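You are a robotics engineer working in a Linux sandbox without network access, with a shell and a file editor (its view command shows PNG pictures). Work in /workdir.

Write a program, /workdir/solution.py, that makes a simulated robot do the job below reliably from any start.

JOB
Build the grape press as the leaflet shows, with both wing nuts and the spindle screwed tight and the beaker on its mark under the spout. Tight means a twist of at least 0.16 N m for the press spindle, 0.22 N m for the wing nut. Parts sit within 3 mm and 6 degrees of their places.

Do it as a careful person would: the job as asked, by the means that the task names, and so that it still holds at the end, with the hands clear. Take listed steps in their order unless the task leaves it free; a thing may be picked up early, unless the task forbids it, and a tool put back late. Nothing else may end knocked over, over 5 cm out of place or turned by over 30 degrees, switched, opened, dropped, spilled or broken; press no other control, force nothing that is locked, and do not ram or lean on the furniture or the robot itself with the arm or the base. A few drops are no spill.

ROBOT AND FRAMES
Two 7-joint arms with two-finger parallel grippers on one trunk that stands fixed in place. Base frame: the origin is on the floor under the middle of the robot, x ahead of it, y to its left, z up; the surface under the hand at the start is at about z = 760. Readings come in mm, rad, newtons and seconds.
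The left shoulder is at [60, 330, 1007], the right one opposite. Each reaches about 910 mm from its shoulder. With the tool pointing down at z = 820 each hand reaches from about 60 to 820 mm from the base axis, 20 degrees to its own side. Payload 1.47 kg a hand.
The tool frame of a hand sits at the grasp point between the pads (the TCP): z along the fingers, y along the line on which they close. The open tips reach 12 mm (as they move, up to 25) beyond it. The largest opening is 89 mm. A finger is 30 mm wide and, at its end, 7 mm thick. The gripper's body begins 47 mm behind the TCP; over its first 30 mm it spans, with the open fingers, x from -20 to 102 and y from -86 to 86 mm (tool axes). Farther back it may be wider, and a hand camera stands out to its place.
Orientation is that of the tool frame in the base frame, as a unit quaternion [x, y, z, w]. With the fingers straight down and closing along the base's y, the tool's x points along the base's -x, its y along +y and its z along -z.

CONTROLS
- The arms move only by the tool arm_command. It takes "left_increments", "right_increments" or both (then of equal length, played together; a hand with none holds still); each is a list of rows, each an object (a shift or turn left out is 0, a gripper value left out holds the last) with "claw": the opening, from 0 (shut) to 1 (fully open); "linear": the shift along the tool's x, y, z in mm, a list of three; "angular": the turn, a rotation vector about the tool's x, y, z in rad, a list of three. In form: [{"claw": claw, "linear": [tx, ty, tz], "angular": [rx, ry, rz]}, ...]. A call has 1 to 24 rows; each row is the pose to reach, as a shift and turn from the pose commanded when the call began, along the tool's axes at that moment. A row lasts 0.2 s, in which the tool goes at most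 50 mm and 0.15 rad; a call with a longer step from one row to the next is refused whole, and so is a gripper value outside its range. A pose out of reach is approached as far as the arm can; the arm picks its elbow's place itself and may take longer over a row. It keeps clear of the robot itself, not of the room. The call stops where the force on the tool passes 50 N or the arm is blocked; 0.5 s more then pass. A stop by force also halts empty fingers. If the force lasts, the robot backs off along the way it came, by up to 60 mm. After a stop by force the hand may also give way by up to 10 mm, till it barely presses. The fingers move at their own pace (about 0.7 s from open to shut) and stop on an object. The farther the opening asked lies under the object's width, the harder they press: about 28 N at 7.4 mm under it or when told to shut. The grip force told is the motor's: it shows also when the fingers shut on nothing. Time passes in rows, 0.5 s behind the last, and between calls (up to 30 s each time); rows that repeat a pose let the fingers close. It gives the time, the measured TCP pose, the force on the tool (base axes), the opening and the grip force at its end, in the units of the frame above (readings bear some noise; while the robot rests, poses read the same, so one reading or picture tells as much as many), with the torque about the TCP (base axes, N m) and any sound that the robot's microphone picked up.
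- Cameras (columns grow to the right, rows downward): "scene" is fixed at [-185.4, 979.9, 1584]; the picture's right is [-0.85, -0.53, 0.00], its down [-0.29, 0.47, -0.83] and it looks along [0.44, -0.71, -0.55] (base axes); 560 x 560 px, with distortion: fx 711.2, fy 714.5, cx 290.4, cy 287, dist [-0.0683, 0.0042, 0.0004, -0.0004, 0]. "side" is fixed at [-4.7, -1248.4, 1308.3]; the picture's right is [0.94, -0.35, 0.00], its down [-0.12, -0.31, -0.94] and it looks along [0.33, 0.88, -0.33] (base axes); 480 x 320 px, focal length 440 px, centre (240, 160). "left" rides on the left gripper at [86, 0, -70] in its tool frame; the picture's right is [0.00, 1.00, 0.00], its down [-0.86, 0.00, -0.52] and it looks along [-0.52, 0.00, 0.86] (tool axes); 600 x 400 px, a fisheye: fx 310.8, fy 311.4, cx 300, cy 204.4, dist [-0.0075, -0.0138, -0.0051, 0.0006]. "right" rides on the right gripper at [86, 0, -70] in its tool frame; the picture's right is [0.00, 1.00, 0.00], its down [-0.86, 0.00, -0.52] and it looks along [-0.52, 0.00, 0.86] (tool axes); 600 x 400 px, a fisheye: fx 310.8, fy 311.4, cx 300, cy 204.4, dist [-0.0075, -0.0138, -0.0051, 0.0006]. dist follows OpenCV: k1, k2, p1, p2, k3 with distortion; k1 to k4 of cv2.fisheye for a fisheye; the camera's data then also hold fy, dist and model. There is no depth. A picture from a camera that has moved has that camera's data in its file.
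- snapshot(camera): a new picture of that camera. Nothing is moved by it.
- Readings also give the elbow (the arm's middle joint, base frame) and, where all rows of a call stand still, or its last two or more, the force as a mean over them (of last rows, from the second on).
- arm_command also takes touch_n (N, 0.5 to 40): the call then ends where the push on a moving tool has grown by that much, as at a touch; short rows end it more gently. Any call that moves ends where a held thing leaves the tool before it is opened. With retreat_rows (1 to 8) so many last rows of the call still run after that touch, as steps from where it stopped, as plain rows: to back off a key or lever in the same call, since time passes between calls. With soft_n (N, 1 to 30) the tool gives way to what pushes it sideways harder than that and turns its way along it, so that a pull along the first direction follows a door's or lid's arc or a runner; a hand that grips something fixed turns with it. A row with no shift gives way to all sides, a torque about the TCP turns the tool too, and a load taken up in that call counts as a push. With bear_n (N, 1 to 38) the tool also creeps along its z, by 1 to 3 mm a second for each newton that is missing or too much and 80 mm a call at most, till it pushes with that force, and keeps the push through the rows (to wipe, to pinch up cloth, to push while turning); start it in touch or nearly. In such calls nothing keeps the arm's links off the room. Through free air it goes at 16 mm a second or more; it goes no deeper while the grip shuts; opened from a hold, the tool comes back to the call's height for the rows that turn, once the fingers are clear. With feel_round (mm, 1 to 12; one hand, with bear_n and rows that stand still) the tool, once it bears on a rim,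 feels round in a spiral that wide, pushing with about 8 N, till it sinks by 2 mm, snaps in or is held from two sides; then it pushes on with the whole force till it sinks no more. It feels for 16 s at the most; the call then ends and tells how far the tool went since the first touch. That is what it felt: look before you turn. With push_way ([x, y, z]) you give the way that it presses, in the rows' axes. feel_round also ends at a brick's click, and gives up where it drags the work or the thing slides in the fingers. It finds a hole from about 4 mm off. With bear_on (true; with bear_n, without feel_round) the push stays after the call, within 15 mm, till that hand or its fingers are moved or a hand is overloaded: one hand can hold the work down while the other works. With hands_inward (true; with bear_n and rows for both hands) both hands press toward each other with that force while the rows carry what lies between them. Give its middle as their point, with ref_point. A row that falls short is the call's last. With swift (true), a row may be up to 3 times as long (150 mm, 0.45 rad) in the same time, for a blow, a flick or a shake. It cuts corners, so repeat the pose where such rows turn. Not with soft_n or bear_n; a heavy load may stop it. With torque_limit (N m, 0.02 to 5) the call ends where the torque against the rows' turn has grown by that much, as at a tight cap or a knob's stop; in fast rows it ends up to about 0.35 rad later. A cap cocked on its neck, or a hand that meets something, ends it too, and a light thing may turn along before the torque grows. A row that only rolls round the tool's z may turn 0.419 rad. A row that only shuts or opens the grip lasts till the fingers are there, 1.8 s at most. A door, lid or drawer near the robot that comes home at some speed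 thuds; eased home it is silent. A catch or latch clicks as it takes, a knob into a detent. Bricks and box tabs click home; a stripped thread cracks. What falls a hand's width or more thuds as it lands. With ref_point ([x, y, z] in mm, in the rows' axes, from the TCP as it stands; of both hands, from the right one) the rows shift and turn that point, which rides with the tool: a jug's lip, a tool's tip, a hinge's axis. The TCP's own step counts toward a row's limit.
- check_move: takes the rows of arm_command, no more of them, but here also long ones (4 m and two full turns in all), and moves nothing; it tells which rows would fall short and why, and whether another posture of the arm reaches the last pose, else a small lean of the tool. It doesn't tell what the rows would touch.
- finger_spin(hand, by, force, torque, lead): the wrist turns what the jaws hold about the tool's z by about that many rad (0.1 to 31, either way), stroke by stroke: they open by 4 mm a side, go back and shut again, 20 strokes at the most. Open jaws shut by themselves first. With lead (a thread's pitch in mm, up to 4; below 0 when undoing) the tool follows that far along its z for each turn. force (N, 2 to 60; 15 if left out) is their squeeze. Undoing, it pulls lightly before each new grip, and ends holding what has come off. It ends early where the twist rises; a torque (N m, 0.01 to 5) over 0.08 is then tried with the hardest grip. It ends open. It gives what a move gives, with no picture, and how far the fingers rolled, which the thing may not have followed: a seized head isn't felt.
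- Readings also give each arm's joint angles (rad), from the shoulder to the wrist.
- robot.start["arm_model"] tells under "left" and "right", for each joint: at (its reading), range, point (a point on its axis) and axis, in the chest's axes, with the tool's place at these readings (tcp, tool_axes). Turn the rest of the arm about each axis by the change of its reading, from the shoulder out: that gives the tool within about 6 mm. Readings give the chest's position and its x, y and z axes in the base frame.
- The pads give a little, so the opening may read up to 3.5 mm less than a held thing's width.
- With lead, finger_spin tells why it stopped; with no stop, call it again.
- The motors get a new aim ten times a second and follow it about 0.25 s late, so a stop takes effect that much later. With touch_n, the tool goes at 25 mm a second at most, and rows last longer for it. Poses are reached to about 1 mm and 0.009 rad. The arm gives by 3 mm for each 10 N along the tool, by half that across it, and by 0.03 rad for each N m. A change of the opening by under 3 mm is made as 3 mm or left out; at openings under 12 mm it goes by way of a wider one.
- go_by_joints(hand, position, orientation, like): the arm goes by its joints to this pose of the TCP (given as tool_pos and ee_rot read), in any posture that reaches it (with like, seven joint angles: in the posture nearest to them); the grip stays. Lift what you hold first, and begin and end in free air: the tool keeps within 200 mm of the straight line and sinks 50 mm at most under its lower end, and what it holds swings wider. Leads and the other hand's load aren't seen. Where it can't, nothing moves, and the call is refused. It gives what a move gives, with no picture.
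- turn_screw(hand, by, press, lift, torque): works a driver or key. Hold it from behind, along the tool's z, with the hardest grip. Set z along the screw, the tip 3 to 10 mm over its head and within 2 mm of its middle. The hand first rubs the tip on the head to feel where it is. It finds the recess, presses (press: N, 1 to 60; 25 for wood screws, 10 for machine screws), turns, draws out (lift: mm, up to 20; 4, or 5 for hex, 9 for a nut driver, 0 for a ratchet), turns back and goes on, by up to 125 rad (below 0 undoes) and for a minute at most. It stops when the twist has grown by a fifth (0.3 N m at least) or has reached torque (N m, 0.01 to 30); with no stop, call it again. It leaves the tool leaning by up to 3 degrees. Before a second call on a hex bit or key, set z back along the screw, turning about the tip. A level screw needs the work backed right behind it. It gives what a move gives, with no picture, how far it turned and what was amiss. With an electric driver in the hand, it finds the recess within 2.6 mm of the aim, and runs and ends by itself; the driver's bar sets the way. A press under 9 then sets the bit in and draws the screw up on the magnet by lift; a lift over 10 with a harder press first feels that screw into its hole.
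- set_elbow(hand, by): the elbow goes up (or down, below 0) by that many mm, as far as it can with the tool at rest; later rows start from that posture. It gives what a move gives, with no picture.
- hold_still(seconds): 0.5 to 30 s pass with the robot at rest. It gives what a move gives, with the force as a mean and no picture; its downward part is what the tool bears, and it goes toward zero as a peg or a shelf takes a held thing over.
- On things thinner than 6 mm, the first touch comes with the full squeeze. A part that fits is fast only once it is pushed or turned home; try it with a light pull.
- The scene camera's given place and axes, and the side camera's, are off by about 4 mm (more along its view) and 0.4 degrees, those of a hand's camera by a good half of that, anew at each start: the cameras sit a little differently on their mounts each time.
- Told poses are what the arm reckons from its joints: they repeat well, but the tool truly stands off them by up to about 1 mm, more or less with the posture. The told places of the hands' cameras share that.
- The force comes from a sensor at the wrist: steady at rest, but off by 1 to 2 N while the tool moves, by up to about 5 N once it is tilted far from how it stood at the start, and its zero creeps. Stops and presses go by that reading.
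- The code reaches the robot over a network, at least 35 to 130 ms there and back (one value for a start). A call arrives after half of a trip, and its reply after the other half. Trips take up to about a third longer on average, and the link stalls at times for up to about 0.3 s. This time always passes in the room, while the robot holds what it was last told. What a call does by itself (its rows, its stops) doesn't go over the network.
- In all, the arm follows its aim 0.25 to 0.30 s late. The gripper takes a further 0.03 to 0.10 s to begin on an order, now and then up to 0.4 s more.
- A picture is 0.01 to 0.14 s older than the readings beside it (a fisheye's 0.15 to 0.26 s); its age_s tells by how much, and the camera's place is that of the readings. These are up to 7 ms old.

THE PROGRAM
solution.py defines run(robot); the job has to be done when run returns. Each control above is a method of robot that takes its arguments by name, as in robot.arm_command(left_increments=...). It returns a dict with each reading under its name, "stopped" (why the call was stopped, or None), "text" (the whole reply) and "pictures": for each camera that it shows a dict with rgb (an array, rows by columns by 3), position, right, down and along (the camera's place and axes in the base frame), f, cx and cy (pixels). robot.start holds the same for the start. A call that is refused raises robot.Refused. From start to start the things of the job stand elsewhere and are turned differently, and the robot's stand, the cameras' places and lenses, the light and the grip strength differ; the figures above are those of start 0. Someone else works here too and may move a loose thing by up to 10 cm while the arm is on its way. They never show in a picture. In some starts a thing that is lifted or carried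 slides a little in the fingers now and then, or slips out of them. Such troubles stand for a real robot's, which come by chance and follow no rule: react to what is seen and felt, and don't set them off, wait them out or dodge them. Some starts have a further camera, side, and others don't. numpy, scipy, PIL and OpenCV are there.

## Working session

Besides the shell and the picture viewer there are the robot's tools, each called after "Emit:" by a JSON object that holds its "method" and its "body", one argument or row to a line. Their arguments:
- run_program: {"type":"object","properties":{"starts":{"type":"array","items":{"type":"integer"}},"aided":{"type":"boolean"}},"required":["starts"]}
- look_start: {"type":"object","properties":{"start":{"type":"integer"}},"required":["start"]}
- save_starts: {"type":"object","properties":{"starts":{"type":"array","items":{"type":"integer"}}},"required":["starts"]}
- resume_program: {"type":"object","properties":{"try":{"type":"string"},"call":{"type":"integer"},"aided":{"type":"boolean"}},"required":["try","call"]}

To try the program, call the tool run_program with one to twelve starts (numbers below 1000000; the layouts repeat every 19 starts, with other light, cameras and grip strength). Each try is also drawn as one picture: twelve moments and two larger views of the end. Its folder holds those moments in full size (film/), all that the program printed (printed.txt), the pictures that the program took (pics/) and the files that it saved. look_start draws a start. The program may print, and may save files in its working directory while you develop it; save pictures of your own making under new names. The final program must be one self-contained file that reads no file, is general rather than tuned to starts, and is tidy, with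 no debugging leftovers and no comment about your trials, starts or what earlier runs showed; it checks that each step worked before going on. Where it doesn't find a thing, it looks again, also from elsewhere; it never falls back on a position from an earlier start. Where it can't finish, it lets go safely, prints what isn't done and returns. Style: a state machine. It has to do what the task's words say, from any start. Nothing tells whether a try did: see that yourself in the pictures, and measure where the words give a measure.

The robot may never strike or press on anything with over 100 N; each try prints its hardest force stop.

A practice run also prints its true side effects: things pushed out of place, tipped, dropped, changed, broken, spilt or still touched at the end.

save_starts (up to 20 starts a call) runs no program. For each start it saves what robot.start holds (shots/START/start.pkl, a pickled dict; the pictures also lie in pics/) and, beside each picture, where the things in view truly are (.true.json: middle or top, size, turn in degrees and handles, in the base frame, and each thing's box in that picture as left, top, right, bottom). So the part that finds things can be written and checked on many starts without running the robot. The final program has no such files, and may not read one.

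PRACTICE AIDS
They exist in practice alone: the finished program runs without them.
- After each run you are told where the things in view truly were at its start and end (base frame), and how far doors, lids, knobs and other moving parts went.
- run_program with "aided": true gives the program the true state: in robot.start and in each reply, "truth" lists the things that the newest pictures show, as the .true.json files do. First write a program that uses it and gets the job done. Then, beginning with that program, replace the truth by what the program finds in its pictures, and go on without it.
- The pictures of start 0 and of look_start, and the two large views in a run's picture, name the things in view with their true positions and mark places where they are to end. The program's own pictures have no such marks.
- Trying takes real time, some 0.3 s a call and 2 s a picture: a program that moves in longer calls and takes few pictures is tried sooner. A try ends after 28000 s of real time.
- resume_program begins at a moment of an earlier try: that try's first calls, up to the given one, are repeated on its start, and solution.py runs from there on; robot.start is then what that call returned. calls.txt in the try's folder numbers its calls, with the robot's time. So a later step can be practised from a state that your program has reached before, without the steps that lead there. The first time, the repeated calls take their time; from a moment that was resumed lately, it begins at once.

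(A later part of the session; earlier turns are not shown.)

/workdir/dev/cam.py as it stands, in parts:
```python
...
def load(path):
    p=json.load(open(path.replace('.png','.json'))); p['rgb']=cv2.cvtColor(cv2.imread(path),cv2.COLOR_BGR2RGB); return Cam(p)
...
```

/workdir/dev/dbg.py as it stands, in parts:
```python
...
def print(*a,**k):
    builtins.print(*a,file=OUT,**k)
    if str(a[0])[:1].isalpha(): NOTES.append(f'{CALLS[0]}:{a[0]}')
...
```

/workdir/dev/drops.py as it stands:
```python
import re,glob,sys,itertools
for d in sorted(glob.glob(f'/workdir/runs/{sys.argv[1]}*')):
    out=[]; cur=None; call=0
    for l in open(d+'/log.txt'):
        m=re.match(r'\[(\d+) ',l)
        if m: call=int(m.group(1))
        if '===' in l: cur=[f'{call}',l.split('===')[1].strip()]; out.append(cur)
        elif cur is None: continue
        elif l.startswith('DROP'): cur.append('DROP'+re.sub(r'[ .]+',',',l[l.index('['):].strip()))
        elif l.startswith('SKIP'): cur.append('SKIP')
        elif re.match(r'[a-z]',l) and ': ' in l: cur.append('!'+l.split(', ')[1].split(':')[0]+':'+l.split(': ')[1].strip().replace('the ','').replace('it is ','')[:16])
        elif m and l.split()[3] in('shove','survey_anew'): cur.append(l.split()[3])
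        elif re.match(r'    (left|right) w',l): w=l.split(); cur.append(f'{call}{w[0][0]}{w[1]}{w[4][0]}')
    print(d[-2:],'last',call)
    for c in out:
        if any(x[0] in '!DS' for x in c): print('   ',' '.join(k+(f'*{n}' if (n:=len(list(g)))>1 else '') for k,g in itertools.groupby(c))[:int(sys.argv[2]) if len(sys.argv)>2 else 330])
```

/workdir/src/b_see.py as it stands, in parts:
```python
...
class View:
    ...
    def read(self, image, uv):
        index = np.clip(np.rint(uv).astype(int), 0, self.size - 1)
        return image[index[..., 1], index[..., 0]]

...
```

Emit:
{"method": "run_program", "body": {
  "starts": [70,80,81,82,83,84,85,86,87,88],
  "aided": true
}}

```text
start 70: the program ran to its end; ended at 2297 s after 1344 calls; force stops 0; side effects: gp follower was dropped, not set down; gp hoop was dropped, not set down; gp spindle was dropped, not set down; gp yoke was dropped, not set down; picture: runs/026_start70/film.png
truly, at the start (base frame, mm): grape press base middle [423.0, -120.0, 862.0], turned -90.0 degrees; oak stave middle [278.0, 274.0, 808.0], turned -90.0 degrees; oak stave middle [278.0, 222.0, 808.0], turned -90.0 degrees; oak stave middle [278.0, 170.0, 808.0], turned -90.0 degrees; oak stave middle [278.0, 118.0, 808.0], turned -90.0 degrees; oak stave middle [278.0, 66.0, 808.0], turned -90.0 degrees; oak stave middle [333.0, 274.0, 808.0], turned -90.0 degrees; oak stave middle [333.0, 222.0, 808.0], turned -90.0 degrees; oak stave middle [333.0, 170.0, 808.0], turned -90.0 degrees; oak stave middle [333.0, 118.0, 808.0], turned -90.0 degrees; oak stave middle [333.0, 66.0, 808.0], turned -90.0 degrees; pressing plunger middle [493.0, 240.0, 808.0], turned -90.0 degrees; press yoke middle [393.0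, 170.0, 779.0], turned -90.0 degrees; lower hoop middle [325.0, -372.0, 778.0], turned -90.0 degrees; top ring middle [481.0, -372.0, 779.0], turned -90.0 degrees; juice beaker middle [488.0, -511.0, 790.0], turned -90.0 degrees
truly, at the end (base frame, mm): grape press base middle [424.0, -119.0, 862.0], turned -90.0 degrees; oak stave middle [398.0, -119.0, 856.0], turned 90.0 degrees; oak stave middle [408.0, -86.0, 856.0], turned -126.0 degrees; oak stave middle [436.0, -66.0, 856.0], turned -162.0 degrees; oak stave middle [471.0, -66.0, 856.0], turned -18.0 degrees; oak stave middle [499.0, -87.0, 856.0], turned -54.0 degrees; oak stave middle [408.0, -153.0, 856.0], turned -54.0 degrees; oak stave middle [436.0, -173.0, 856.0], turned 162.0 degrees; oak stave middle [471.0, -172.0, 856.0], turned -162.0 degrees; oak stave middle [499.0, -152.0, 856.0], turned 54.0 degrees; oak stave middle [510.0, -120.0, 856.0], turned -90.0 degrees; pressing plunger middle [454.0, -119.0, 872.0], turned -159.0 degrees; press yoke middle [455.0, -118.0, 941.0], turned -90.0 degrees; lower hoop middle [454.0, -119.0, 842.0], turned 180.0 degrees; top ring middle [453.0, -118.0, 887.0], turned 179.0 degrees; juice beaker middle [336.0, -119.0, 790.0], turned 83.0 degrees
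1341:The grape press is built. | 1344:TRUE staves(10) 1.0; beaker 0.3,-0.4,0.0; hoop 0.3,0.3,0.0 -90d; plunger 0.3,0.3,0.0; ring -0.7,1.3,-0.5 89d; yoke 1.3,1.3,0.0 | 1344:END calls 1344 t2297 real 2350 cpu 322 left 0

start 80: the program ran to its end; ended at 2194 s after 1209 calls; force stops 0; side effects: none; picture: runs/026_start80/film.png
truly, at the start (base frame, mm): grape press base middle [473.0, -170.0, 862.0], turned -90.0 degrees; oak stave middle [325.0, 219.0, 808.0], turned -90.0 degrees; oak stave middle [326.0, 167.0, 808.0], turned -90.0 degrees; oak stave middle [326.0, 115.0, 808.0], turned -90.0 degrees; oak stave middle [326.0, 63.0, 808.0], turned -90.0 degrees; oak stave middle [327.0, 11.0, 808.0], turned -90.0 degrees; oak stave middle [380.0, 219.0, 808.0], turned -90.0 degrees; oak stave middle [381.0, 167.0, 808.0], turned -90.0 degrees; oak stave middle [381.0, 115.0, 808.0], turned -90.0 degrees; oak stave middle [381.0, 63.0, 808.0], turned -90.0 degrees; oak stave middle [382.0, 11.0, 808.0], turned -90.0 degrees; pressing plunger middle [548.0, 149.0, 808.0], turned -25.0 degrees; press yoke middle [441.0, 116.0, 779.0], turned -90.0 degrees; lower hoop middle [323.0, -421.0, 778.0], turned -91.0 degrees; top ring middle [535.0, -394.0, 779.0], turned -166.0 degrees; juice beaker middle [539.0, -608.0, 784.0], turned -173.0 degrees
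truly, at the end (base frame, mm): grape press base middle [473.0, -170.0, 862.0], turned -90.0 degrees; oak stave middle [448.0, -171.0, 856.0], turned 90.0 degrees; oak stave middle [458.0, -138.0, 856.0], turned -126.0 degrees; oak stave middle [486.0, -118.0, 856.0], turned 18.0 degrees; oak stave middle [520.0, -117.0, 856.0], turned -18.0 degrees; oak stave middle [549.0, -137.0, 856.0], turned -54.0 degrees; oak stave middle [459.0, -203.0, 856.0], turned 126.0 degrees; oak stave middle [486.0, -223.0, 856.0], turned 162.0 degrees; oak stave middle [520.0, -224.0, 856.0], turned 18.0 degrees; oak stave middle [548.0, -204.0, 856.0], turned -126.0 degrees; oak stave middle [559.0, -171.0, 856.0], turned -90.0 degrees; pressing plunger middle [504.0, -170.0, 872.0], turned -26.0 degrees; press yoke middle [504.0, -171.0, 941.0], turned -90.0 degrees; lower hoop middle [504.0, -172.0, 842.0], turned 0.0 degrees; top ring middle [504.0, -172.0, 887.0], turned 179.0 degrees; juice beaker middle [546.0, -687.0, 783.0], turned -175.0 degrees
1206:Not done: | 1209:TRUE staves(10) 1.4; beaker 163.3,-516.3,-7.0; hoop 0.8,-1.5,0.0 -90d; plunger 0.8,0.5,0.0; ring 0.8,-1.5,-0.5 89d; yoke 0.8,-0.5,0.0 | 1209:END calls 1209 t2194 real 2509 cpu 445 left 1

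start 81: the program ran to its end; ended at 1926 s after 1097 calls; force stops 0; side effects: none; picture: runs/026_start81/film.png
truly, at the start (base frame, mm): grape press base middle [489.0, -132.0, 862.0], turned -92.0 degrees; oak stave middle [382.0, 288.0, 808.0], turned -93.0 degrees; oak stave middle [380.0, 237.0, 808.0], turned -93.0 degrees; oak stave middle [377.0, 185.0, 808.0], turned -93.0 degrees; oak stave middle [375.0, 133.0, 808.0], turned -93.0 degrees; oak stave middle [372.0, 81.0, 808.0], turned -93.0 degrees; oak stave middle [437.0, 286.0, 808.0], turned -93.0 degrees; oak stave middle [435.0, 234.0, 808.0], turned -93.0 degrees; oak stave middle [432.0, 182.0, 808.0], turned -93.0 degrees; oak stave middle [429.0, 130.0, 808.0], turned -93.0 degrees; oak stave middle [427.0, 78.0, 808.0], turned -93.0 degrees; pressing plunger middle [593.0, 257.0, 808.0], turned 98.0 degrees; press yoke middle [492.0, 179.0, 779.0], turned -93.0 degrees; lower hoop middle [426.0, -381.0, 778.0], turned -89.0 degrees; top ring middle [582.0, -378.0, 779.0], turned -89.0 degrees; juice beaker middle [551.0, -563.0, 785.0], turned -28.0 degrees
truly, at the end (base frame, mm): grape press base middle [489.0, -131.0, 862.0], turned -91.0 degrees; oak stave middle [474.0, -98.0, 856.0], turned -128.0 degrees; oak stave middle [463.0, -130.0, 856.0], turned 88.0 degrees; oak stave middle [503.0, -78.0, 856.0], turned 17.0 degrees; oak stave middle [538.0, -79.0, 856.0], turned -20.0 degrees; oak stave middle [565.0, -100.0, 856.0], turned -56.0 degrees; oak stave middle [472.0, -163.0, 856.0], turned -55.0 degrees; oak stave middle [500.0, -185.0, 856.0], turned 160.0 degrees; oak stave middle [534.0, -185.0, 856.0], turned 16.0 degrees; oak stave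 middle [563.0, -166.0, 856.0], turned 52.0 degrees; oak stave middle [575.0, -133.0, 856.0], turned -91.0 degrees; pressing plunger middle [518.0, -134.0, 872.0], turned 97.0 degrees; press yoke middle [519.0, -131.0, 941.0], turned 89.0 degrees; lower hoop middle [519.0, -131.0, 842.0], turned 178.0 degrees; top ring middle [518.0, -131.0, 887.0], turned -1.0 degrees; juice beaker middle [402.0, -129.0, 790.0], turned 25.0 degrees
1094:The grape press is built. | 1097:TRUE staves(10) 0.9; beaker 1.2,-0.3,0.0; hoop 0.2,0.7,0.0 89d; plunger -0.7,-2.3,0.0; ring -0.8,0.7,-0.5 -90d; yoke 0.2,0.7,0.0 | 1097:END calls 1097 t1926 real 2205 cpu 314 left 0

start 82: the program ran to its end; ended at 2302 s after 1331 calls; force stops 0; side effects: none; picture: runs/026_start82/film.png
truly, at the start (base frame, mm): grape press base middle [485.0, -52.0, 862.0], turned -91.0 degrees; oak stave middle [378.0, 324.0, 808.0], turned -90.0 degrees; oak stave middle [378.0, 272.0, 808.0], turned -90.0 degrees; oak stave middle [378.0, 220.0, 808.0], turned -90.0 degrees; oak stave middle [378.0, 168.0, 808.0], turned -90.0 degrees; oak stave middle [378.0, 116.0, 808.0], turned -90.0 degrees; oak stave middle [433.0, 324.0, 808.0], turned -90.0 degrees; oak stave middle [433.0, 272.0, 808.0], turned -90.0 degrees; oak stave middle [433.0, 220.0, 808.0], turned -90.0 degrees; oak stave middle [433.0, 168.0, 808.0], turned -90.0 degrees; oak stave middle [433.0, 116.0, 808.0], turned -90.0 degrees; pressing plunger middle [622.0, 332.0, 808.0], turned 174.0 degrees; press yoke middle [493.0, 220.0, 779.0], turned -90.0 degrees; lower hoop middle [425.0, -322.0, 778.0], turned -90.0 degrees; top ring middle [581.0, -322.0, 779.0], turned -90.0 degrees; juice beaker middle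 [588.0, -461.0, 790.0], turned -90.0 degrees
truly, at the end (base frame, mm): grape press base middle [483.0, -53.0, 862.0], turned -91.0 degrees; oak stave middle [458.0, -53.0, 856.0], turned -91.0 degrees; oak stave middle [470.0, -19.0, 856.0], turned -127.0 degrees; oak stave middle [497.0, 0.0, 856.0], turned 17.0 degrees; oak stave middle [532.0, -1.0, 856.0], turned -19.0 degrees; oak stave middle [559.0, -21.0, 856.0], turned -55.0 degrees; oak stave middle [468.0, -85.0, 856.0], turned 124.0 degrees; oak stave middle [495.0, -106.0, 856.0], turned -19.0 degrees; oak stave middle [530.0, -107.0, 856.0], turned -163.0 degrees; oak stave middle [558.0, -87.0, 856.0], turned 53.0 degrees; oak stave middle [569.0, -54.0, 856.0], turned -91.0 degrees; pressing plunger middle [514.0, -54.0, 872.0], turned 164.0 degrees; press yoke middle [513.0, -53.0, 941.0], turned -92.0 degrees; lower hoop middle [514.0, -54.0, 842.0], turned -1.0 degrees; top ring middle [513.0, -54.0, 887.0], turned -1.0 degrees; juice beaker middle [396.0, -51.0, 790.0], turned 150.0 degrees
1328:The grape press is built. | 1331:TRUE staves(10) 1.3; beaker 0.6,-0.3,0.0; hoop 0.6,-0.6,0.0 -90d; plunger 0.6,-0.6,0.0; ring -0.4,-0.6,-0.5 -90d; yoke -0.4,0.4,0.0 | 1331:END calls 1331 t2302 real 2375 cpu 313 left 0

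start 83: the program ran to its end; ended at 1879 s after 972 calls; force stops 0; side effects: none; picture: runs/026_start83/film.png
truly, at the start (base frame, mm): grape press base middle [450.0, -28.0, 862.0], turned -87.0 degrees; oak stave middle [328.0, 374.0, 808.0], turned -90.0 degrees; oak stave middle [328.0, 322.0, 808.0], turned -90.0 degrees; oak stave middle [328.0, 270.0, 808.0], turned -90.0 degrees; oak stave middle [328.0, 218.0, 808.0], turned -90.0 degrees; oak stave middle [328.0, 166.0, 808.0], turned -90.0 degrees; oak stave middle [383.0, 374.0, 808.0], turned -90.0 degrees; oak stave middle [383.0, 322.0, 808.0], turned -90.0 degrees; oak stave middle [383.0, 270.0, 808.0], turned -90.0 degrees; oak stave middle [383.0, 218.0, 808.0], turned -90.0 degrees; oak stave middle [383.0, 166.0, 808.0], turned -90.0 degrees; pressing plunger middle [543.0, 340.0, 808.0], turned -90.0 degrees; press yoke middle [443.0, 270.0, 779.0], turned -90.0 degrees; lower hoop middle [375.0, -272.0, 778.0], turned -90.0 degrees; top ring middle [531.0, -272.0, 779.0], turned -90.0 degrees; juice beaker middle [537.0, -428.0, 790.0], turned 22.0 degrees
truly, at the end (base frame, mm): grape press base middle [450.0, -28.0, 862.0], turned -87.0 degrees; oak stave middle [425.0, -30.0, 856.0], turned -87.0 degrees; oak stave middle [434.0, 4.0, 856.0], turned -123.0 degrees; oak stave middle [460.0, 26.0, 856.0], turned 21.0 degrees; oak stave middle [495.0, 28.0, 856.0], turned -15.0 degrees; oak stave middle [524.0, 9.0, 856.0], turned -51.0 degrees; oak stave middle [438.0, -62.0, 856.0], turned -51.0 degrees; oak stave middle [467.0, -80.0, 856.0], turned 165.0 degrees; oak stave middle [501.0, -79.0, 856.0], turned -159.0 degrees; oak stave middle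 [527.0, -57.0, 856.0], turned 57.0 degrees; oak stave middle [537.0, -23.0, 856.0], turned -87.0 degrees; pressing plunger middle [480.0, -26.0, 872.0], turned -82.0 degrees; press yoke middle [481.0, -27.0, 941.0], turned -87.0 degrees; lower hoop middle [481.0, -25.0, 842.0], turned -177.0 degrees; top ring middle [481.0, -26.0, 887.0], turned -177.0 degrees; juice beaker middle [363.0, -32.0, 790.0], turned -7.0 degrees
822:SKIPPED | 969:The grape press is built. | 972:TRUE staves(10) 1.4; beaker 0.3,0.0,0.0; hoop 0.5,1.4,0.0 -90d; plunger -0.5,0.5,0.0; ring 0.5,0.4,-0.5 -90d; yoke 0.5,-0.6,0.0 | 972:END calls 972 t1879 real 2742 cpu 757 left 0

start 84: the program ran to its end; ended at 2412 s after 1275 calls; force stops 0; side effects: none; picture: runs/026_start84/film.png
truly, at the start (base frame, mm): grape press base middle [513.0, -178.0, 862.0], turned -94.0 degrees; oak stave middle [378.0, 224.0, 808.0], turned -90.0 degrees; oak stave middle [378.0, 172.0, 808.0], turned -90.0 degrees; oak stave middle [378.0, 120.0, 808.0], turned -90.0 degrees; oak stave middle [378.0, 68.0, 808.0], turned -90.0 degrees; oak stave middle [378.0, 16.0, 808.0], turned -90.0 degrees; oak stave middle [433.0, 224.0, 808.0], turned -90.0 degrees; oak stave middle [433.0, 172.0, 808.0], turned -90.0 degrees; oak stave middle [433.0, 120.0, 808.0], turned -90.0 degrees; oak stave middle [433.0, 68.0, 808.0], turned -90.0 degrees; oak stave middle [433.0, 16.0, 808.0], turned -90.0 degrees; pressing plunger middle [593.0, 190.0, 808.0], turned -90.0 degrees; press yoke middle [493.0, 120.0, 779.0], turned -90.0 degrees; lower hoop middle [425.0, -422.0, 778.0], turned -90.0 degrees; top ring middle [581.0, -422.0, 779.0], turned -90.0 degrees; juice beaker middle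 [588.0, -561.0, 790.0], turned -90.0 degrees
truly, at the end (base frame, mm): grape press base middle [513.0, -178.0, 862.0], turned -94.0 degrees; oak stave middle [488.0, -176.0, 856.0], turned 86.0 degrees; oak stave middle [501.0, -144.0, 856.0], turned 50.0 degrees; oak stave middle [530.0, -126.0, 856.0], turned -166.0 degrees; oak stave middle [564.0, -128.0, 856.0], turned 158.0 degrees; oak stave middle [591.0, -151.0, 856.0], turned -58.0 degrees; oak stave middle [496.0, -209.0, 856.0], turned 122.0 degrees; oak stave middle [522.0, -232.0, 856.0], turned 158.0 degrees; oak stave middle [557.0, -234.0, 856.0], turned 14.0 degrees; oak stave middle [586.0, -216.0, 856.0], turned 50.0 degrees; oak stave middle [599.0, -184.0, 856.0], turned -94.0 degrees; pressing plunger middle [544.0, -180.0, 872.0], turned 23.0 degrees; press yoke middle [543.0, -181.0, 941.0], turned -95.0 degrees; lower hoop middle [543.0, -179.0, 842.0], turned -4.0 degrees; top ring middle [545.0, -180.0, 888.0], turned 175.0 degrees; juice beaker middle [1037.0, -425.0, 23.0], turned -131.0 degrees
1272:Not done: | 1275:TRUE staves(10) 0.9; beaker 629.4,-205.4,-767.0; hoop -0.3,1.1,0.0 -90d; plunger 0.8,0.2,0.0; ring 1.7,0.3,0.5 89d; yoke -0.2,-0.9,0.0 | 1275:END calls 1275 t2412 real 2747 cpu 507 left 1

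start 85: the program ran to its end; ended at 3153 s after 1765 calls; force stops 0; side effects: none; picture: runs/026_start85/film.png
truly, at the start (base frame, mm): grape press base middle [423.0, -70.0, 862.0], turned -90.0 degrees; oak stave middle [273.0, 326.0, 808.0], turned -90.0 degrees; oak stave middle [273.0, 274.0, 808.0], turned -90.0 degrees; oak stave middle [273.0, 222.0, 808.0], turned -90.0 degrees; oak stave middle [273.0, 170.0, 808.0], turned -90.0 degrees; oak stave middle [273.0, 118.0, 808.0], turned -90.0 degrees; oak stave middle [328.0, 326.0, 808.0], turned -90.0 degrees; oak stave middle [328.0, 274.0, 808.0], turned -90.0 degrees; oak stave middle [328.0, 222.0, 808.0], turned -90.0 degrees; oak stave middle [328.0, 170.0, 808.0], turned -90.0 degrees; oak stave middle [328.0, 118.0, 808.0], turned -90.0 degrees; pressing plunger middle [513.0, 277.0, 808.0], turned 102.0 degrees; press yoke middle [388.0, 222.0, 779.0], turned -90.0 degrees; lower hoop middle [276.0, -329.0, 778.0], turned 70.0 degrees; top ring middle [486.0, -337.0, 779.0], turned -89.0 degrees; juice beaker middle [476.0, -493.0, 790.0], turned -177.0 degrees
truly, at the end (base frame, mm): grape press base middle [423.0, -70.0, 862.0], turned -90.0 degrees; oak stave middle [397.0, -69.0, 856.0], turned 90.0 degrees; oak stave middle [407.0, -37.0, 856.0], turned -126.0 degrees; oak stave middle [435.0, -16.0, 856.0], turned -162.0 degrees; oak stave middle [470.0, -16.0, 856.0], turned -18.0 degrees; oak stave middle [498.0, -37.0, 856.0], turned -54.0 degrees; oak stave middle [408.0, -103.0, 856.0], turned -54.0 degrees; oak stave middle [436.0, -123.0, 856.0], turned 162.0 degrees; oak stave middle [470.0, -122.0, 856.0], turned 18.0 degrees; oak stave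 middle [498.0, -102.0, 856.0], turned 54.0 degrees; oak stave middle [509.0, -69.0, 856.0], turned 90.0 degrees; pressing plunger middle [452.0, -70.0, 872.0], turned 103.0 degrees; press yoke middle [452.0, -69.0, 941.0], turned -90.0 degrees; lower hoop middle [452.0, -70.0, 842.0], turned 0.0 degrees; top ring middle [453.0, -69.0, 887.0], turned 180.0 degrees; juice beaker middle [468.0, -463.0, 790.0], turned 120.0 degrees
1762:Not done: | 1765:TRUE staves(10) 0.9; beaker 131.5,-393.5,0.0; hoop -0.9,-0.4,0.0 -90d; plunger -0.9,-0.4,0.0; ring 0.1,0.6,-0.5 -90d; yoke -0.9,0.6,0.0 | 1765:END calls 1765 t3152 real 3475 cpu 788 left 1

start 86: the program ran to its end; ended at 2786 s after 1562 calls; force stops 0; side effects: none; picture: runs/026_start86/film.png
truly, at the start (base frame, mm): grape press base middle [446.0, -164.0, 862.0], turned -89.0 degrees; oak stave middle [327.0, 223.0, 808.0], turned -90.0 degrees; oak stave middle [327.0, 171.0, 808.0], turned -90.0 degrees; oak stave middle [328.0, 119.0, 808.0], turned -90.0 degrees; oak stave middle [328.0, 67.0, 808.0], turned -90.0 degrees; oak stave middle [328.0, 15.0, 808.0], turned -90.0 degrees; oak stave middle [382.0, 223.0, 808.0], turned -90.0 degrees; oak stave middle [382.0, 171.0, 808.0], turned -90.0 degrees; oak stave middle [383.0, 119.0, 808.0], turned -90.0 degrees; oak stave middle [383.0, 67.0, 808.0], turned -90.0 degrees; oak stave middle [383.0, 15.0, 808.0], turned -90.0 degrees; pressing plunger middle [557.0, 172.0, 808.0], turned 147.0 degrees; press yoke middle [443.0, 119.0, 779.0], turned -90.0 degrees; lower hoop middle [374.0, -425.0, 778.0], turned -89.0 degrees; top ring middle [530.0, -421.0, 779.0], turned -89.0 degrees; juice beaker middle [476.0, -549.0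, 790.0], turned -3.0 degrees
truly, at the end (base frame, mm): grape press base middle [446.0, -164.0, 862.0], turned -89.0 degrees; oak stave middle [421.0, -165.0, 856.0], turned 91.0 degrees; oak stave middle [430.0, -132.0, 856.0], turned 55.0 degrees; oak stave middle [458.0, -111.0, 856.0], turned 20.0 degrees; oak stave middle [492.0, -110.0, 856.0], turned -17.0 degrees; oak stave middle [520.0, -130.0, 856.0], turned 127.0 degrees; oak stave middle [432.0, -197.0, 856.0], turned 127.0 degrees; oak stave middle [460.0, -217.0, 856.0], turned -18.0 degrees; oak stave middle [495.0, -217.0, 856.0], turned 19.0 degrees; oak stave middle [522.0, -196.0, 856.0], turned 55.0 degrees; oak stave middle [532.0, -163.0, 856.0], turned -89.0 degrees; pressing plunger middle [475.0, -164.0, 872.0], turned 150.0 degrees; press yoke middle [476.0, -164.0, 941.0], turned -89.0 degrees; lower hoop middle [476.0, -164.0, 842.0], turned -179.0 degrees; top ring middle [478.0, -164.0, 887.0], turned -180.0 degrees; juice beaker middle [358.0, -166.0, 790.0], turned -27.0 degrees
1486:SKIPPED | 1559:The grape press is built. | 1562:TRUE staves(10) 1.0; beaker -0.2,-0.4,0.0; hoop -0.1,-0.3,0.0 -90d; plunger -1.1,-0.3,0.0; ring 1.9,-0.3,-0.5 89d; yoke -0.1,-0.3,0.0 | 1562:END calls 1562 t2786 real 3060 cpu 367 left 0

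start 87: the program ran to its end; ended at 2645 s after 1396 calls; force stops 0; side effects: gp cup on the floor; picture: runs/026_start87/film.png
truly, at the start (base frame, mm): grape press base middle [523.0, -120.0, 862.0], turned -90.0 degrees; oak stave middle [378.0, 274.0, 808.0], turned -90.0 degrees; oak stave middle [378.0, 222.0, 808.0], turned -90.0 degrees; oak stave middle [378.0, 170.0, 808.0], turned -90.0 degrees; oak stave middle [378.0, 118.0, 808.0], turned -90.0 degrees; oak stave middle [378.0, 66.0, 808.0], turned -90.0 degrees; oak stave middle [433.0, 274.0, 808.0], turned -90.0 degrees; oak stave middle [433.0, 222.0, 808.0], turned -90.0 degrees; oak stave middle [433.0, 170.0, 808.0], turned -90.0 degrees; oak stave middle [433.0, 118.0, 808.0], turned -90.0 degrees; oak stave middle [433.0, 66.0, 808.0], turned -90.0 degrees; pressing plunger middle [593.0, 240.0, 808.0], turned -90.0 degrees; press yoke middle [473.0, 126.0, 779.0], turned -94.0 degrees; lower hoop middle [386.0, -361.0, 778.0], turned -12.0 degrees; top ring middle [579.0, -395.0, 779.0], turned -93.0 degrees; juice beaker middle [614.0, -565.0, 783.0], turned -69.0 degrees
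truly, at the end (base frame, mm): grape press base middle [524.0, -120.0, 862.0], turned -90.0 degrees; oak stave middle [498.0, -121.0, 856.0], turned 90.0 degrees; oak stave middle [509.0, -88.0, 856.0], turned -126.0 degrees; oak stave middle [537.0, -67.0, 856.0], turned -162.0 degrees; oak stave middle [572.0, -67.0, 856.0], turned -18.0 degrees; oak stave middle [599.0, -87.0, 856.0], turned -54.0 degrees; oak stave middle [509.0, -153.0, 856.0], turned -54.0 degrees; oak stave middle [537.0, -174.0, 856.0], turned 163.0 degrees; oak stave middle [572.0, -174.0, 856.0], turned 18.0 degrees; oak stave middle [600.0, -154.0, 856.0], turned 54.0 degrees; oak stave middle [610.0, -120.0, 856.0], turned -90.0 degrees; pressing plunger middle [555.0, -121.0, 872.0], turned 40.0 degrees; press yoke middle [555.0, -120.0, 941.0], turned -90.0 degrees; lower hoop middle [554.0, -120.0, 842.0], turned 0.0 degrees; top ring middle [556.0, -121.0, 887.0], turned -180.0 degrees; juice beaker middle [141.0, -837.0, 18.0], turned 22.0 degrees
1393:Not done: | 1396:TRUE staves(10) 0.9; beaker -296.6,-715.9,-772.0; hoop -0.2,0.3,0.0 -90d; plunger 0.8,-0.7,0.0; ring 1.8,-0.7,-0.5 -90d; yoke 0.8,0.3,0.0 | 1396:END calls 1396 t2644 real 2822 cpu 560 left 1

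start 88: the program ran to its end; ended at 2192 s after 1223 calls; force stops 0; side effects: none; picture: runs/026_start88/film.png
truly, at the start (base frame, mm): grape press base middle [480.0, -205.0, 862.0], turned -92.0 degrees; oak stave middle [378.0, 174.0, 808.0], turned -90.0 degrees; oak stave middle [378.0, 122.0, 808.0], turned -90.0 degrees; oak stave middle [378.0, 70.0, 808.0], turned -90.0 degrees; oak stave middle [378.0, 18.0, 808.0], turned -90.0 degrees; oak stave middle [378.0, -34.0, 808.0], turned -90.0 degrees; oak stave middle [433.0, 174.0, 808.0], turned -90.0 degrees; oak stave middle [433.0, 122.0, 808.0], turned -90.0 degrees; oak stave middle [433.0, 70.0, 808.0], turned -90.0 degrees; oak stave middle [433.0, 18.0, 808.0], turned -90.0 degrees; oak stave middle [433.0, -34.0, 808.0], turned -90.0 degrees; pressing plunger middle [593.0, 112.0, 808.0], turned -15.0 degrees; press yoke middle [493.0, 70.0, 779.0], turned -90.0 degrees; lower hoop middle [425.0, -472.0, 778.0], turned -90.0 degrees; top ring middle [581.0, -472.0, 779.0], turned -90.0 degrees; juice beaker middle [533.0, -659.0, 784.0], turned -6.0 degrees
truly, at the end (base frame, mm): grape press base middle [480.0, -205.0, 862.0], turned -92.0 degrees; oak stave middle [453.0, -205.0, 856.0], turned 88.0 degrees; oak stave middle [465.0, -172.0, 856.0], turned -128.0 degrees; oak stave middle [494.0, -153.0, 856.0], turned 17.0 degrees; oak stave middle [528.0, -154.0, 856.0], turned -20.0 degrees; oak stave middle [556.0, -175.0, 856.0], turned -56.0 degrees; oak stave middle [464.0, -238.0, 856.0], turned 124.0 degrees; oak stave middle [491.0, -259.0, 856.0], turned 160.0 degrees; oak stave middle [525.0, -260.0, 856.0], turned 16.0 degrees; oak stave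 middle [553.0, -241.0, 856.0], turned 52.0 degrees; oak stave middle [566.0, -208.0, 856.0], turned -92.0 degrees; pressing plunger middle [509.0, -206.0, 872.0], turned 46.0 degrees; press yoke middle [510.0, -207.0, 941.0], turned -92.0 degrees; lower hoop middle [510.0, -206.0, 842.0], turned 178.0 degrees; top ring middle [510.0, -207.0, 887.0], turned 178.0 degrees; juice beaker middle [685.0, -2305.0, 18.0], turned -76.0 degrees
1220:Not done: | 1223:TRUE staves(10) 0.9; beaker 363.0,-2091.7,-772.0; hoop 0.3,0.3,0.0 -90d; plunger -0.7,0.3,0.0; ring 0.4,-0.7,-0.5 -90d; yoke 0.4,-0.7,0.0 | 1223:END calls 1223 t2192 real 2530 cpu 437 left 1
```

```bash
cd /workdir; python3 dev/drops.py 026 260
```

```text
70 last 1338
    72 0 stave 72rw9f DROP[,-10,131,1056,] !transport:injected 111lw9P 147rw9f
    245 4 stave 245rw9f DROP[-122,286,908,] !transport:injected 270rw9f
    292 5 stave 292rw9f DROP[-177,295,924,] !transport:injected 317lw9f
    341 6 stave 341rw9f DROP[,-17,132,1045,] !transport:injected 381rw28P 414rw9f
    456 8 stave 456rw9f DROP[-74,325,988,] !transport:injected 491lw28P 532rw9f
    578 10 lower hoop 578lw7f DROP[,-98,-108,988,] !transport:injected 616rw7f
    663 12 plunger 663lw24f DROP[,16,20,1094,] !transport:injected 700rw24f
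    724 13 yoke 724rw30f DROP[-61,289,950,] !transport:injected 749lw30f
    772 14 wing nut 772rw22P DROP[-133,-457,876,] !transport:injected 808rw22P 848rw22P 879rw40f
    1112 16 spindle 1112lw52f DROP[,-13,-7,1037,] !transport:injected 1150rw52f
    1231 17 beaker 1231rw48f DROP[,35,-396,860,] !transport:injected 1263rw48P 1294lw48f !approach:left arm was sto 1314lw48f
80 last 1204
    118 2 stave 118rw9f DROP[-123,236,934,] !transport:injected 152lw9P 188rw9f
    382 10 lower hoop 382rw7f DROP[-182,-337,860,] !transport:injected 407lw7f
    505 14 wing nut 505rw22P DROP[-121,205,845,] !transport:injected 541rw40f
    652 15 wing nut 652rw22P DROP[-195,-444,856,] !transport:injected 686rw22P 720rw40P 751rw40f
    847 16 spindle 847lw52f DROP[,25,183,1047,] !transport:injected 882lw52f
    962 17 beaker 962rw48f DROP[,37,-436,865,] !transport:injected !plan:no grip fits in*10
81 last 1091
    210 6 stave 210rw9f DROP[,-20,-44,1097,] !transport:injected 245lw9f
    269 7 stave 269rw9f !approach:not where it was 326lw9f DROP[-93,412,908,] !transport:injected 350lw9f
    371 8 stave 382rw9f DROP[-94,409,930,] !transport:injected 411lw9f
    498 11 top ring 498rw7f !transport:right arm was st 520rw7f
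    568 13 yoke 568rw30f !approach:not where it was 586rw30f
    607 14 wing nut 607rw22P DROP[-117,231,839,] !transport:injected 644lw40f
    744 15 wing nut 744rw39P DROP[-110,-253,909,] !transport:injected 781rw22P !seat:it has left fing 812lw40f
    913 16 spindle 913lw52f !grasp:fingers met some 935lw52f !grasp:fingers met some 955lw52f !grasp:fingers met some 991lw52f
82 last 1325
    161 4 stave 161rw9f DROP[-86,269,941,] !transport:injected 186lw9f
    236 6 stave 236rw9f DROP[-86,317,916,] !transport:injected 260lw9f
    332 9 stave 332lw9f DROP[-53,207,991,] !transport:injected 369lw9P 399rw9f
    422 10 lower hoop 422rw7f DROP[,-69,-174,1006,] !transport:injected 456lw7P 493lw7f !approach:left arm was sto 513rw7f
    535 11 top ring 535rw7f DROP[,87,-16,1034,] !transport:injected 569lw7f
    619 13 yoke 619lw30f DROP[,-10,238,1007,] !transport:injected 654lw70P 696rw70P shove 766rw30f
    945 15 wing nut 945rw22P !grasp:it has left fing shove 1005rw22P DROP[-123,-474,856,] !transport:injected 1038rw40f
    1132 16 spindle 1132lw52f DROP[142,174,911,] !transport:injected 1167lw52f
    1247 17 beaker 1247rw48f DROP[,80,-403,862,] !transport:injected 1272rw48P 1303rw48f
83 last 966
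    160 4 stave 160rw9f DROP[-81,302,932,] !transport:injected 185lw9f
    304 9 stave 304rw9f DROP[-129,407,939,] !transport:injected 334rw9f
    389 11 top ring 389rw7f DROP[-81,0,948,] !transport:injected
    415 12 plunger 415lw24f DROP[,82,364,942,] !transport:injected 441lw24f
    486 14 wing nut shove 515rw22P DROP[-70,219,841,] !transport:injected 554rw40P 584rw40f
    679 15 wing nut 679rw40P DROP[,18,-18,1037,] !transport:injected !plan:no grip fits in*10 SKIP
    822 16 spindle 822rw52f DROP[,41,200,907,] !transport:injected 859lw52f
84 last 1270
    141 3 stave 141rw9f DROP[,-85,182,1003,] !transport:injected 176rw9f
    221 5 stave 221rw9f DROP[,-75,169,1003,] !transport:injected 256rw9f
    278 6 stave 278rw9f DROP[-134,338,978,] !transport:injected 302rw9f
    323 7 stave 323rw9f DROP[-114,241,967,] !transport:injected 357lw28P 391rw9f
    503 12 plunger 503rw24f !transport:right arm was st 528rw24f
    575 14 wing nut 575rw40f !approach:not where it was 591rw22P DROP[,-70,-396,851,] !transport:injected 625rw22P !transport:right arm was st 666rw22P 698rw40f
    1075 17 beaker 1075rw48f DROP[,-41,-73,1071,] !transport:injected !plan:no grip fits in*10
85 last 1760
    70 0 stave 70rw9f DROP[,-1,120,1075,] !transport:injected 111lw9P 145rw9f
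    260 5 stave 260rw9f !approach:not where it was 275rw9f
    319 7 stave 319rw9f !approach:not where it was 341rw9f DROP[-59,130,991,] !transport:injected 376lw28P 418lw9f
    439 8 stave 439rw9f DROP[,-40,54,1037,] !transport:injected 526rw28P 563rw9f
    606 10 lower hoop 606lw7f DROP[-144,-179,951,] !transport:injected 635lw7f
    657 11 top ring 657rw7f DROP[,82,0,948,] !transport:injected
    732 14 wing nut 732rw22P DROP[-141,209,842,] !transport:injected 771rw40P 802rw40f
    901 15 wing nut 922rw22P DROP[-109,-408,877,] !transport:injected 956rw22P 989rw40f
    1087 16 spindle 1087rw52f DROP[,3,-3,1047,] !transport:injected !plan:no grip fits in 1131rw16f
    1210 17 beaker 1210rw48f DROP[,20,-426,878,] !transport:injected 1234rw48f !transport:right arm was st !find:nowhere to be se*2 !plan:no grip fits in
86 last 1556
    94 1 stave 94rw9f DROP[-93,169,988,] !transport:injected 131rw9P 163rw9f
    275 6 stave 275rw9f DROP[-62,291,973,] !transport:injected 309lw9f
    335 7 stave 335rw9f DROP[-145,332,936,] !transport:injected 362lw9f
    514 13 yoke 514rw30f DROP[,4,17,1022,] !transport:injected 550rw30f
    571 14 wing nut shove 600rw22P DROP[,13,104,1024,] !transport:injected 635lw40f !grasp:fingers met some 659rw40P 706rw40f
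    804 15 wing nut 823rw22P DROP[,-83,-371,887,] !transport:injected 856rw22P 898rw40P 928rw40f
    1034 16 spindle 1034lw52f !take_head:its head is not  !screw:thread does not *10 SKIP
    1488 17 beaker 1488rw48f DROP[-145,3,883,] !transport:injected 1532lw48f
87 last 1391
    71 0 stave 71rw9f DROP[,-37,142,1051,] !transport:injected 109lw9P 144rw9f
    260 5 stave 260rw9f DROP[-176,297,911,] !transport:injected 285lw9f
    312 6 stave 312rw9f DROP[,-12,19,1119,] !transport:injected 350lw9f
    397 8 stave 397rw9f DROP[-119,388,928,] !transport:injected 422lw9f
    467 10 lower hoop 467lw7f !check:it does not sit 
    518 11 top ring 518rw7f !approach:not where it was 544rw7f DROP[,-28,-293,1003,] !transport:injected 579rw7f
    651 14 wing nut 651rw40P DROP[-122,220,836,] !transport:injected 690rw40f
    780 15 wing nut 808rw22P DROP[-178,-457,850,] !transport:injected 842rw22P !transport:right arm was st 878lw40f !seat:it has left fing 941rw17f
    1046 16 spindle 1046lw52f DROP[,79,279,852,] !transport:injected 1081lw52f
    1163 17 beaker 1163rw48f DROP[,59,-446,876,] !transport:injected !plan:no grip fits in*10
88 last 1219
    251 8 stave 251rw9f DROP[-48,-31,996,] !transport:injected
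    299 10 lower hoop 299rw7f DROP[,-80,-184,915,] !transport:injected 332rw7f
    402 13 yoke 402rw30f DROP[-27,274,958,] !transport:injected 426rw30f
    857 17 beaker 857rw48f DROP[,38,-450,892,] !transport:injected !find:nowhere to be se !plan:no grip fits in*6
```

```bash
cd /workdir; cat dev/lg.sh; cat dev/fits.py | head -20; awk '/^\[1034 /,/^\[1130 /' runs/026_start86/log.txt | cut -c1-170 | head -70
```

```text
#!/bin/bash
# lg.sh RUN from to : printed lines between call numbers, compacted
awk -v a=${2:-0} -v b=${3:-99999} '/^\[[0-9]+ /{n=substr($1,2)+0} n>=a&&n<=b' /workdir/runs/$1/log.txt | sed -E 's/ +/ /g; s/\[ /[/g; s/ \]/]/g; s/press press base/P/; s/array//g; s/ t[0-9]+ r[0-9]+\]/]/; s/-0\. /0 /g; s/ 0\. / 0 /g' | cut -c1-260 | awk '/^\[/{printf "\n%s",$0;next}{printf " |%s",$0}'; echo
# usage: fits.py RUNDIR view[,view..] [size] : overlays of logged fits (cyan = result)
exec(open('/workdir/dev/t.py').read())
KINDS={k.name:k for k in (PRESS,LEAFLET,RACK,MAT,STAVE,YOKE,PLUNGER,SPINDLE,RING,HOOP,BEAKER,NUT)}
V,D=loadlog(sys.argv[1]); ims=[]; size=int(sys.argv[3]) if len(sys.argv)>3 else 450
for tok in sys.argv[2].split(','):
    full=tok.endswith('f'); n=int(tok.rstrip('f'))
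    fs=[f for f in D['fits'] if n in f[2] and (full or f[1] not in('press base','leaflet','rack tray','mat tray'))]
    items=[(KINDS[f[1]].shape,f[4]) for f in fs]
    if full or not items: ims.append(overlay(V[n],[],size,box=(100,0,500,400),text=tok))
    else: ims.append(overlay(V[n],items,size,pad=25,text=tok+' '+fs[0][0]))
sheet(ims,min(len(ims),1800//size))
[1034 t1787 r2021] next_step === 16 spindle
[1034 t1787 r2021] plan 
    left w52 c1.31/0.21 17>60 final [582.  26. 796.]
[1034 t1787 r2025] approach 
    rec spindle v[153] m0.50 e26 d[-1.4  0.9 -0.  -0.  -0.  -0. ]
[1041 t1804 r2033] grasp 
    feel free [ 0.1 -0.8 -0.3] F[-0.8  2.   0.3]
    feel free [ 0.3 -0.9 -0.3] F[-0.8  2.1  0.2]
    shut 51.2 F[-0.8  2.2  0.2]
    load [-0.2  0.2 -1.4]
[1047 t1816 r2040] transport 
    refused 1049 go_by_joints it found no way there; nothing moved
[1052 t1825 r2047] align 
    hand spindle v154 m0.68 d[-0.2  0.2  0.5 -0.8 -0.7  1.3]
    press press base v[154] m0.62 e255 d[1.4 0.6 0.4 0.  0.  0.5]
[1054 t1826 r2050] seat 
    feel free [-1.  -0.  -0.4] F[-3.7  2.6 -2. ]
[1058 t1832 r2055] release 
[1060 t1834 r2057] check 
    press press base v[155] m0.54 e361 d[ 0.7 -0.1  0.3 -0.  -0.  -0.3]
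    rec spindle v[155] m0.16 e-32 d[ 0.8  0.1 -0.3 -0.1  0.2  1.8]
    press press base v[156, 157] m0.52 e931 d[-2.3 -0.3 -0.7 -0.   0.1 -0.1]
    rec spindle v[156, 157] m0.56 e56 d[ 0.2 -0.1 -3.4  0.2  1.1  5.2]
    off [-0.  -0.3  0.   0.3  1.2  0. ]
[1070 t1844 r2065] seated 
[1070 t1844 r2065] take_head 
    press press base v[158] m0.50 e312 d[-0.6 -0.8 -0.4  0.   0.  -0.1]
    refit spindle v[158] m0.22 e-29 d[-0.  -0.   0.   0.   0.  -0.3]
spindle, take_head: its head is not where it was
[1077 t1856 r2073] recover 
[1077 t1856 r2073] find 
    rec spindle v[159, 160, 161] m0.79 e202 d[ 0.   1.1  1.1 -0.6 -2.  -3.7]
[1087 t1868 r2084] seated 
[1087 t1868 r2084] take_head 
    press press base v[162] m0.49 e281 d[-0.6  0.4 -0.3  0.   0.  -0. ]
    refit spindle v[162] m0.86 e81 d[ 0.   0.1 -1.   0.2  0.1  0.4]
    feel free [-0.2 -0.1 -0.4] F[-0.8 -0.1  0. ]
[1094 t1880 r2091] screw 
    shut 51.6 F[-0.7 -0.1  0.1]
    stroke True z982.1 roll 2.09 F[0.  2.6 0. ] M0.00 gap51.6
    shut 51.6 F[-0.9  0.2 -0.2]
    stroke True z983.5 roll 2.09 F[-1.3  0.4  3.7] M0.02 gap51.6
    shut 51.2 F[-0.7  0.1 -0.1]
    stroke True z983.4 roll 2.08 F[-0.5  1.4  3.1] M0.01 gap51.2
    shut 51.6 F[-0.8  0.1  0. ]
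    stroke True z983.0 roll 2.08 F[-1.7  0.7  3.2] M0.02 gap51.6
spindle, screw: the thread does not take
[1110 t1919 r2141] recover 
[1112 t1921 r2142] find 
    rec spindle v[163, 164, 165] m0.75 e182 d[-0.3  0.3  1.3 -0.4 -2.2 -0.7]
[1122 t1934 r2154] seated 
[1122 t1934 r2154] take_head 
    press press base v[166] m0.55 e460 d[-0.1  0.4  0.  -0.   0.  -0. ]
    refit spindle v[166] m0.74 e60 d[-0.1 -0.5 -0.3  0.5  0.2 -0.1]
    feel free [-0.3 -0.6 -0.7] F[-0.6  0.   0.3]
[1129 t1947 r2161] screw 
    shut 51.6 F[-0.8 -0.1  0.1]
    stroke True z983.2 roll 2.08 F[1.  1.6 2.8] M0.00 gap51.6
    shut 51.2 F[-0.6 -0.1  0. ]
    stroke True z983.3 roll 2.09 F[-0.8  1.   3. ] M0.03 gap51.2
    shut 51.6 F[-1.1 -0.1  2.5]
    stroke True z983.6 roll 2.09 F[-0.3  0.7  3.3] M0.00 gap51.6
    shut 51.6 F[-1.3  0.  -0.1]
    stroke True z983.2 roll 2.09 F[-0.3  0.5  2.9] M0.03 gap51.6
    shut 51.2 F[-0.9  0.1  0. ]
    stroke True z983.5 roll 2.09 F[0.5 2.7 2.6] M0.01 gap51.2
spindle, screw: the thread does not take
[1149 t1997 r2225] recover 
[1151 t1999 r2226] find_press_again 
    press press base v[167, 168, 169] m0.54 e1551 d[-0.5 -0.2  0.1 -0.  -0.   0. ]
```

```bash
cd /workdir; grep -B1 -A6 "=== 16" runs/026_start70/log.txt | head -3; awk '/^\[1150 /,/^\[1231 /' runs/026_start70/log.txt | grep -E "stroke|spindle|feel|home" | cut -c1-150 | head -24; OPENBLAS_NUM_THREADS=1 python3 dev/fits.py 026_start86 153,154,155,156,157,159,160,161 400
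```

```text
    home 0.7510889858913677 -1.1935987359930778
[1112 t1866 r1867] next_step === 16 spindle
[1112 t1866 r1867] plan 
    rec spindle v[167] m0.80 e66 d[-0.1 -1.   0.1 -0.   0.   0. ]
    feel free [ 0.8 -0.2 -0.1] F[-1.4  0.3  0.4]
    hand spindle v168 m0.75 d[ 0.   0.1 -0.8  0.   0.5 -0.1]
    feel free [ 0.1 -0.3  2.6] F[-0.4  2.3  2.2]
    rec spindle v[169] m0.83 e70 d[ 0.5  0.8 -0.4 -0.5 -0.   0.3]
    refit spindle v[170] m0.83 e77 d[ 0.4  0.3 -1.1  0.2  0.5 -0.8]
    feel free [ 1.  -0.2 -0.4] F[-0.8  0.1  0.1]
    stroke True z992.6 roll 2.08 F[-3.3  1.1  3.1] M0.01 gap51.5
    stroke True z991.4 roll 2.09 F[-2.7  0.7  3. ] M-0.01 gap51.5
    stroke True z990.3 roll 2.08 F[-1.2  2.7  2.1] M0.00 gap51.5
    stroke True z988.4 roll 2.09 F[-0.9  2.9  2.1] M0.00 gap51.5
    stroke True z987.7 roll 2.08 F[-1.1  2.8  2.1] M0.01 gap51.5
    stroke True z986.5 roll 2.08 F[-1.1  3.2  2. ] M0.00 gap51.5
    stroke True z985.6 roll 2.08 F[-3.4  0.   4.8] M0.00 gap51.5
    stroke True z983.7 roll 2.08 F[-3.   0.8  2.9] M0.00 gap51.5
    stroke True z982.9 roll 2.09 F[-0.8  3.9  0.3] M0.01 gap51.5
    stroke False z983.8 roll -1.88 F[-0.8  0.3  0.5] M-0.23 gap51.5
0.18 0.19 0.21 0.21 0.23 [1229 t2090 r2102] check_home 
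    rec spindle v[171] m0.85 e80 d[0.4 0.4 1.2 0.2 0.5 7.5]
    home 0.8501077393758246 -0.034794095072811615
```

View /workdir/pics/a.png

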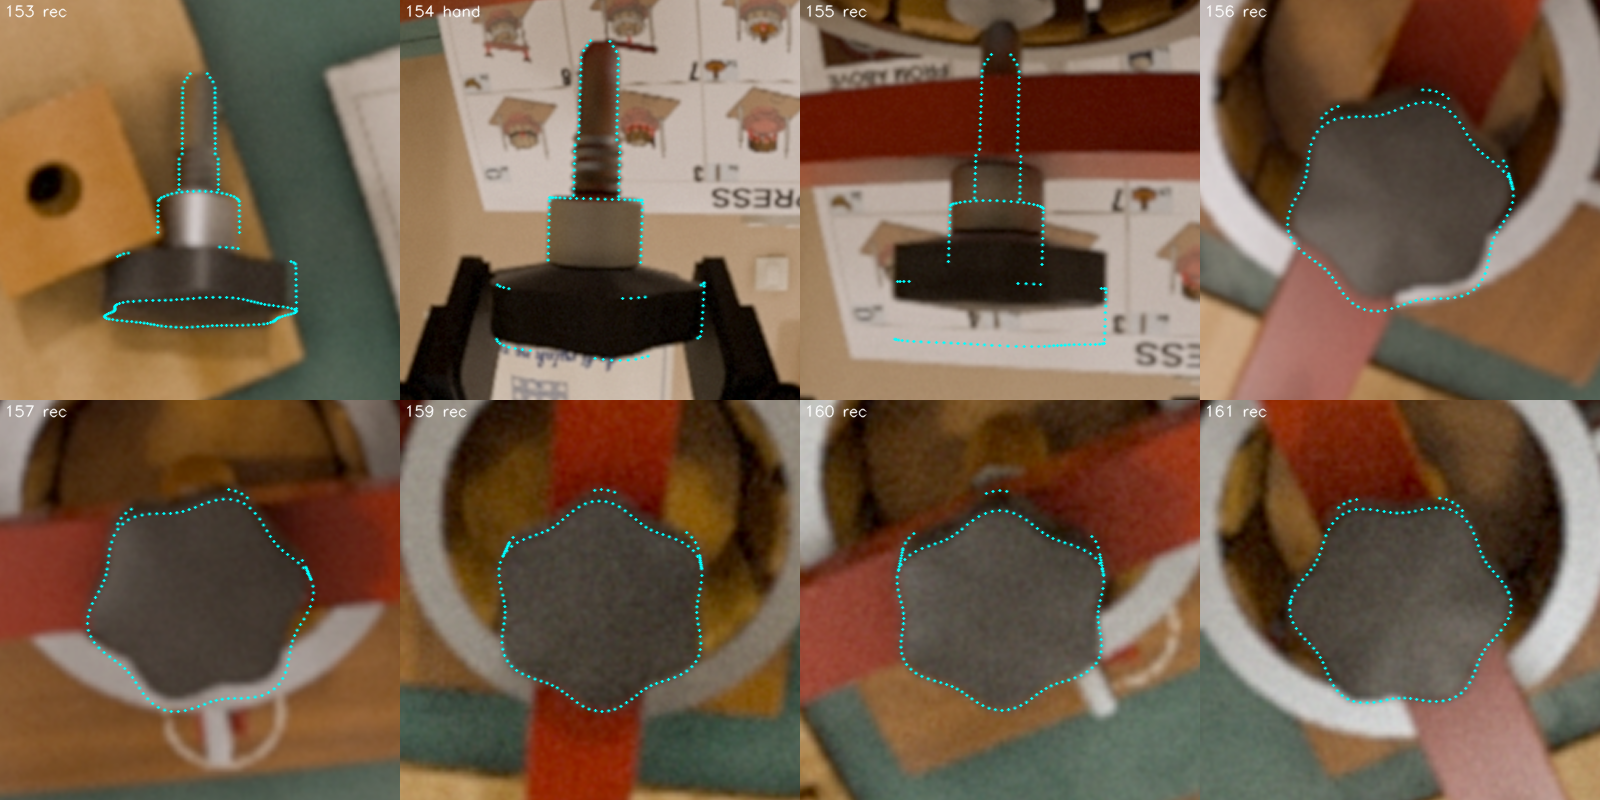

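```bash
cd /workdir; cat > /tmp/v9.py <<'E'
exec(open('/workdir/dev/t.py').read())
import collections
for run in ('026_start86','026_start82','026_start88','026_start70'):
    D=pickle.load(open(f'/workdir/runs/{run}/log.pkl','rb')); last=None
    for i,v in enumerate(D['views']):
        for t in v['truth'] or []:
            if 'yoke' in t['name'] and (k:=(tuple(np.round(np.array(t['centre'])/20)),round(t['tilt']/10)))!=last: last=k; print(run[-2:],i,t['centre'],t['tilt'],t['yaw'],end='; ')
    print()
print(t)
E
python3 /tmp/v9.py
```

```text
86 0 [443.0, 119.0, 779.0] 0 -90.0; 86 86 [532.0, -144.0, 906.0] 180 -80.0; 86 93 [476.0, -164.0, 1003.0] 179 -89.0; 86 94 [476.0, -164.0, 941.0] 180 -89.0; 
82 0 [493.0, 220.0, 779.0] 0 -90.0; 82 102 [508.0, 184.0, 779.0] 0 -90.0; 82 109 [402.0, -300.0, 805.0] 0 -80.0; 82 110 [403.0, -300.0, 779.0] 0 -80.0; 82 117 [404.0, -301.0, 806.0] 0 -10.0; 82 118 [404.0, -300.0, 779.0] 0 -10.0; 82 124 [437.0, -302.0, 779.0] 0 -12.0; 82 131 [515.0, -53.0, 1001.0] 0 -91.0; 82 132 [513.0, -52.0, 941.0] 0 -92.0; 
88 0 [493.0, 70.0, 779.0] 0 -90.0; 88 72 [510.0, -204.0, 1001.0] 0 -92.0; 88 73 [510.0, -206.0, 941.0] 0 -92.0; 
70 0 [393.0, 170.0, 779.0] 0 -90.0; 70 122 [452.0, -119.0, 1001.0] 0 -90.0; 70 123 [454.0, -119.0, 941.0] 0 -90.0; 
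{'name': 'juice beaker', 'centre': [336.0, -119.0, 790.0], 'size': [48.0, 48.0, 36.0], 'yaw': 83.0, 'tilt': 0, 'foot_top_z': [772.0, 808.0]}
```

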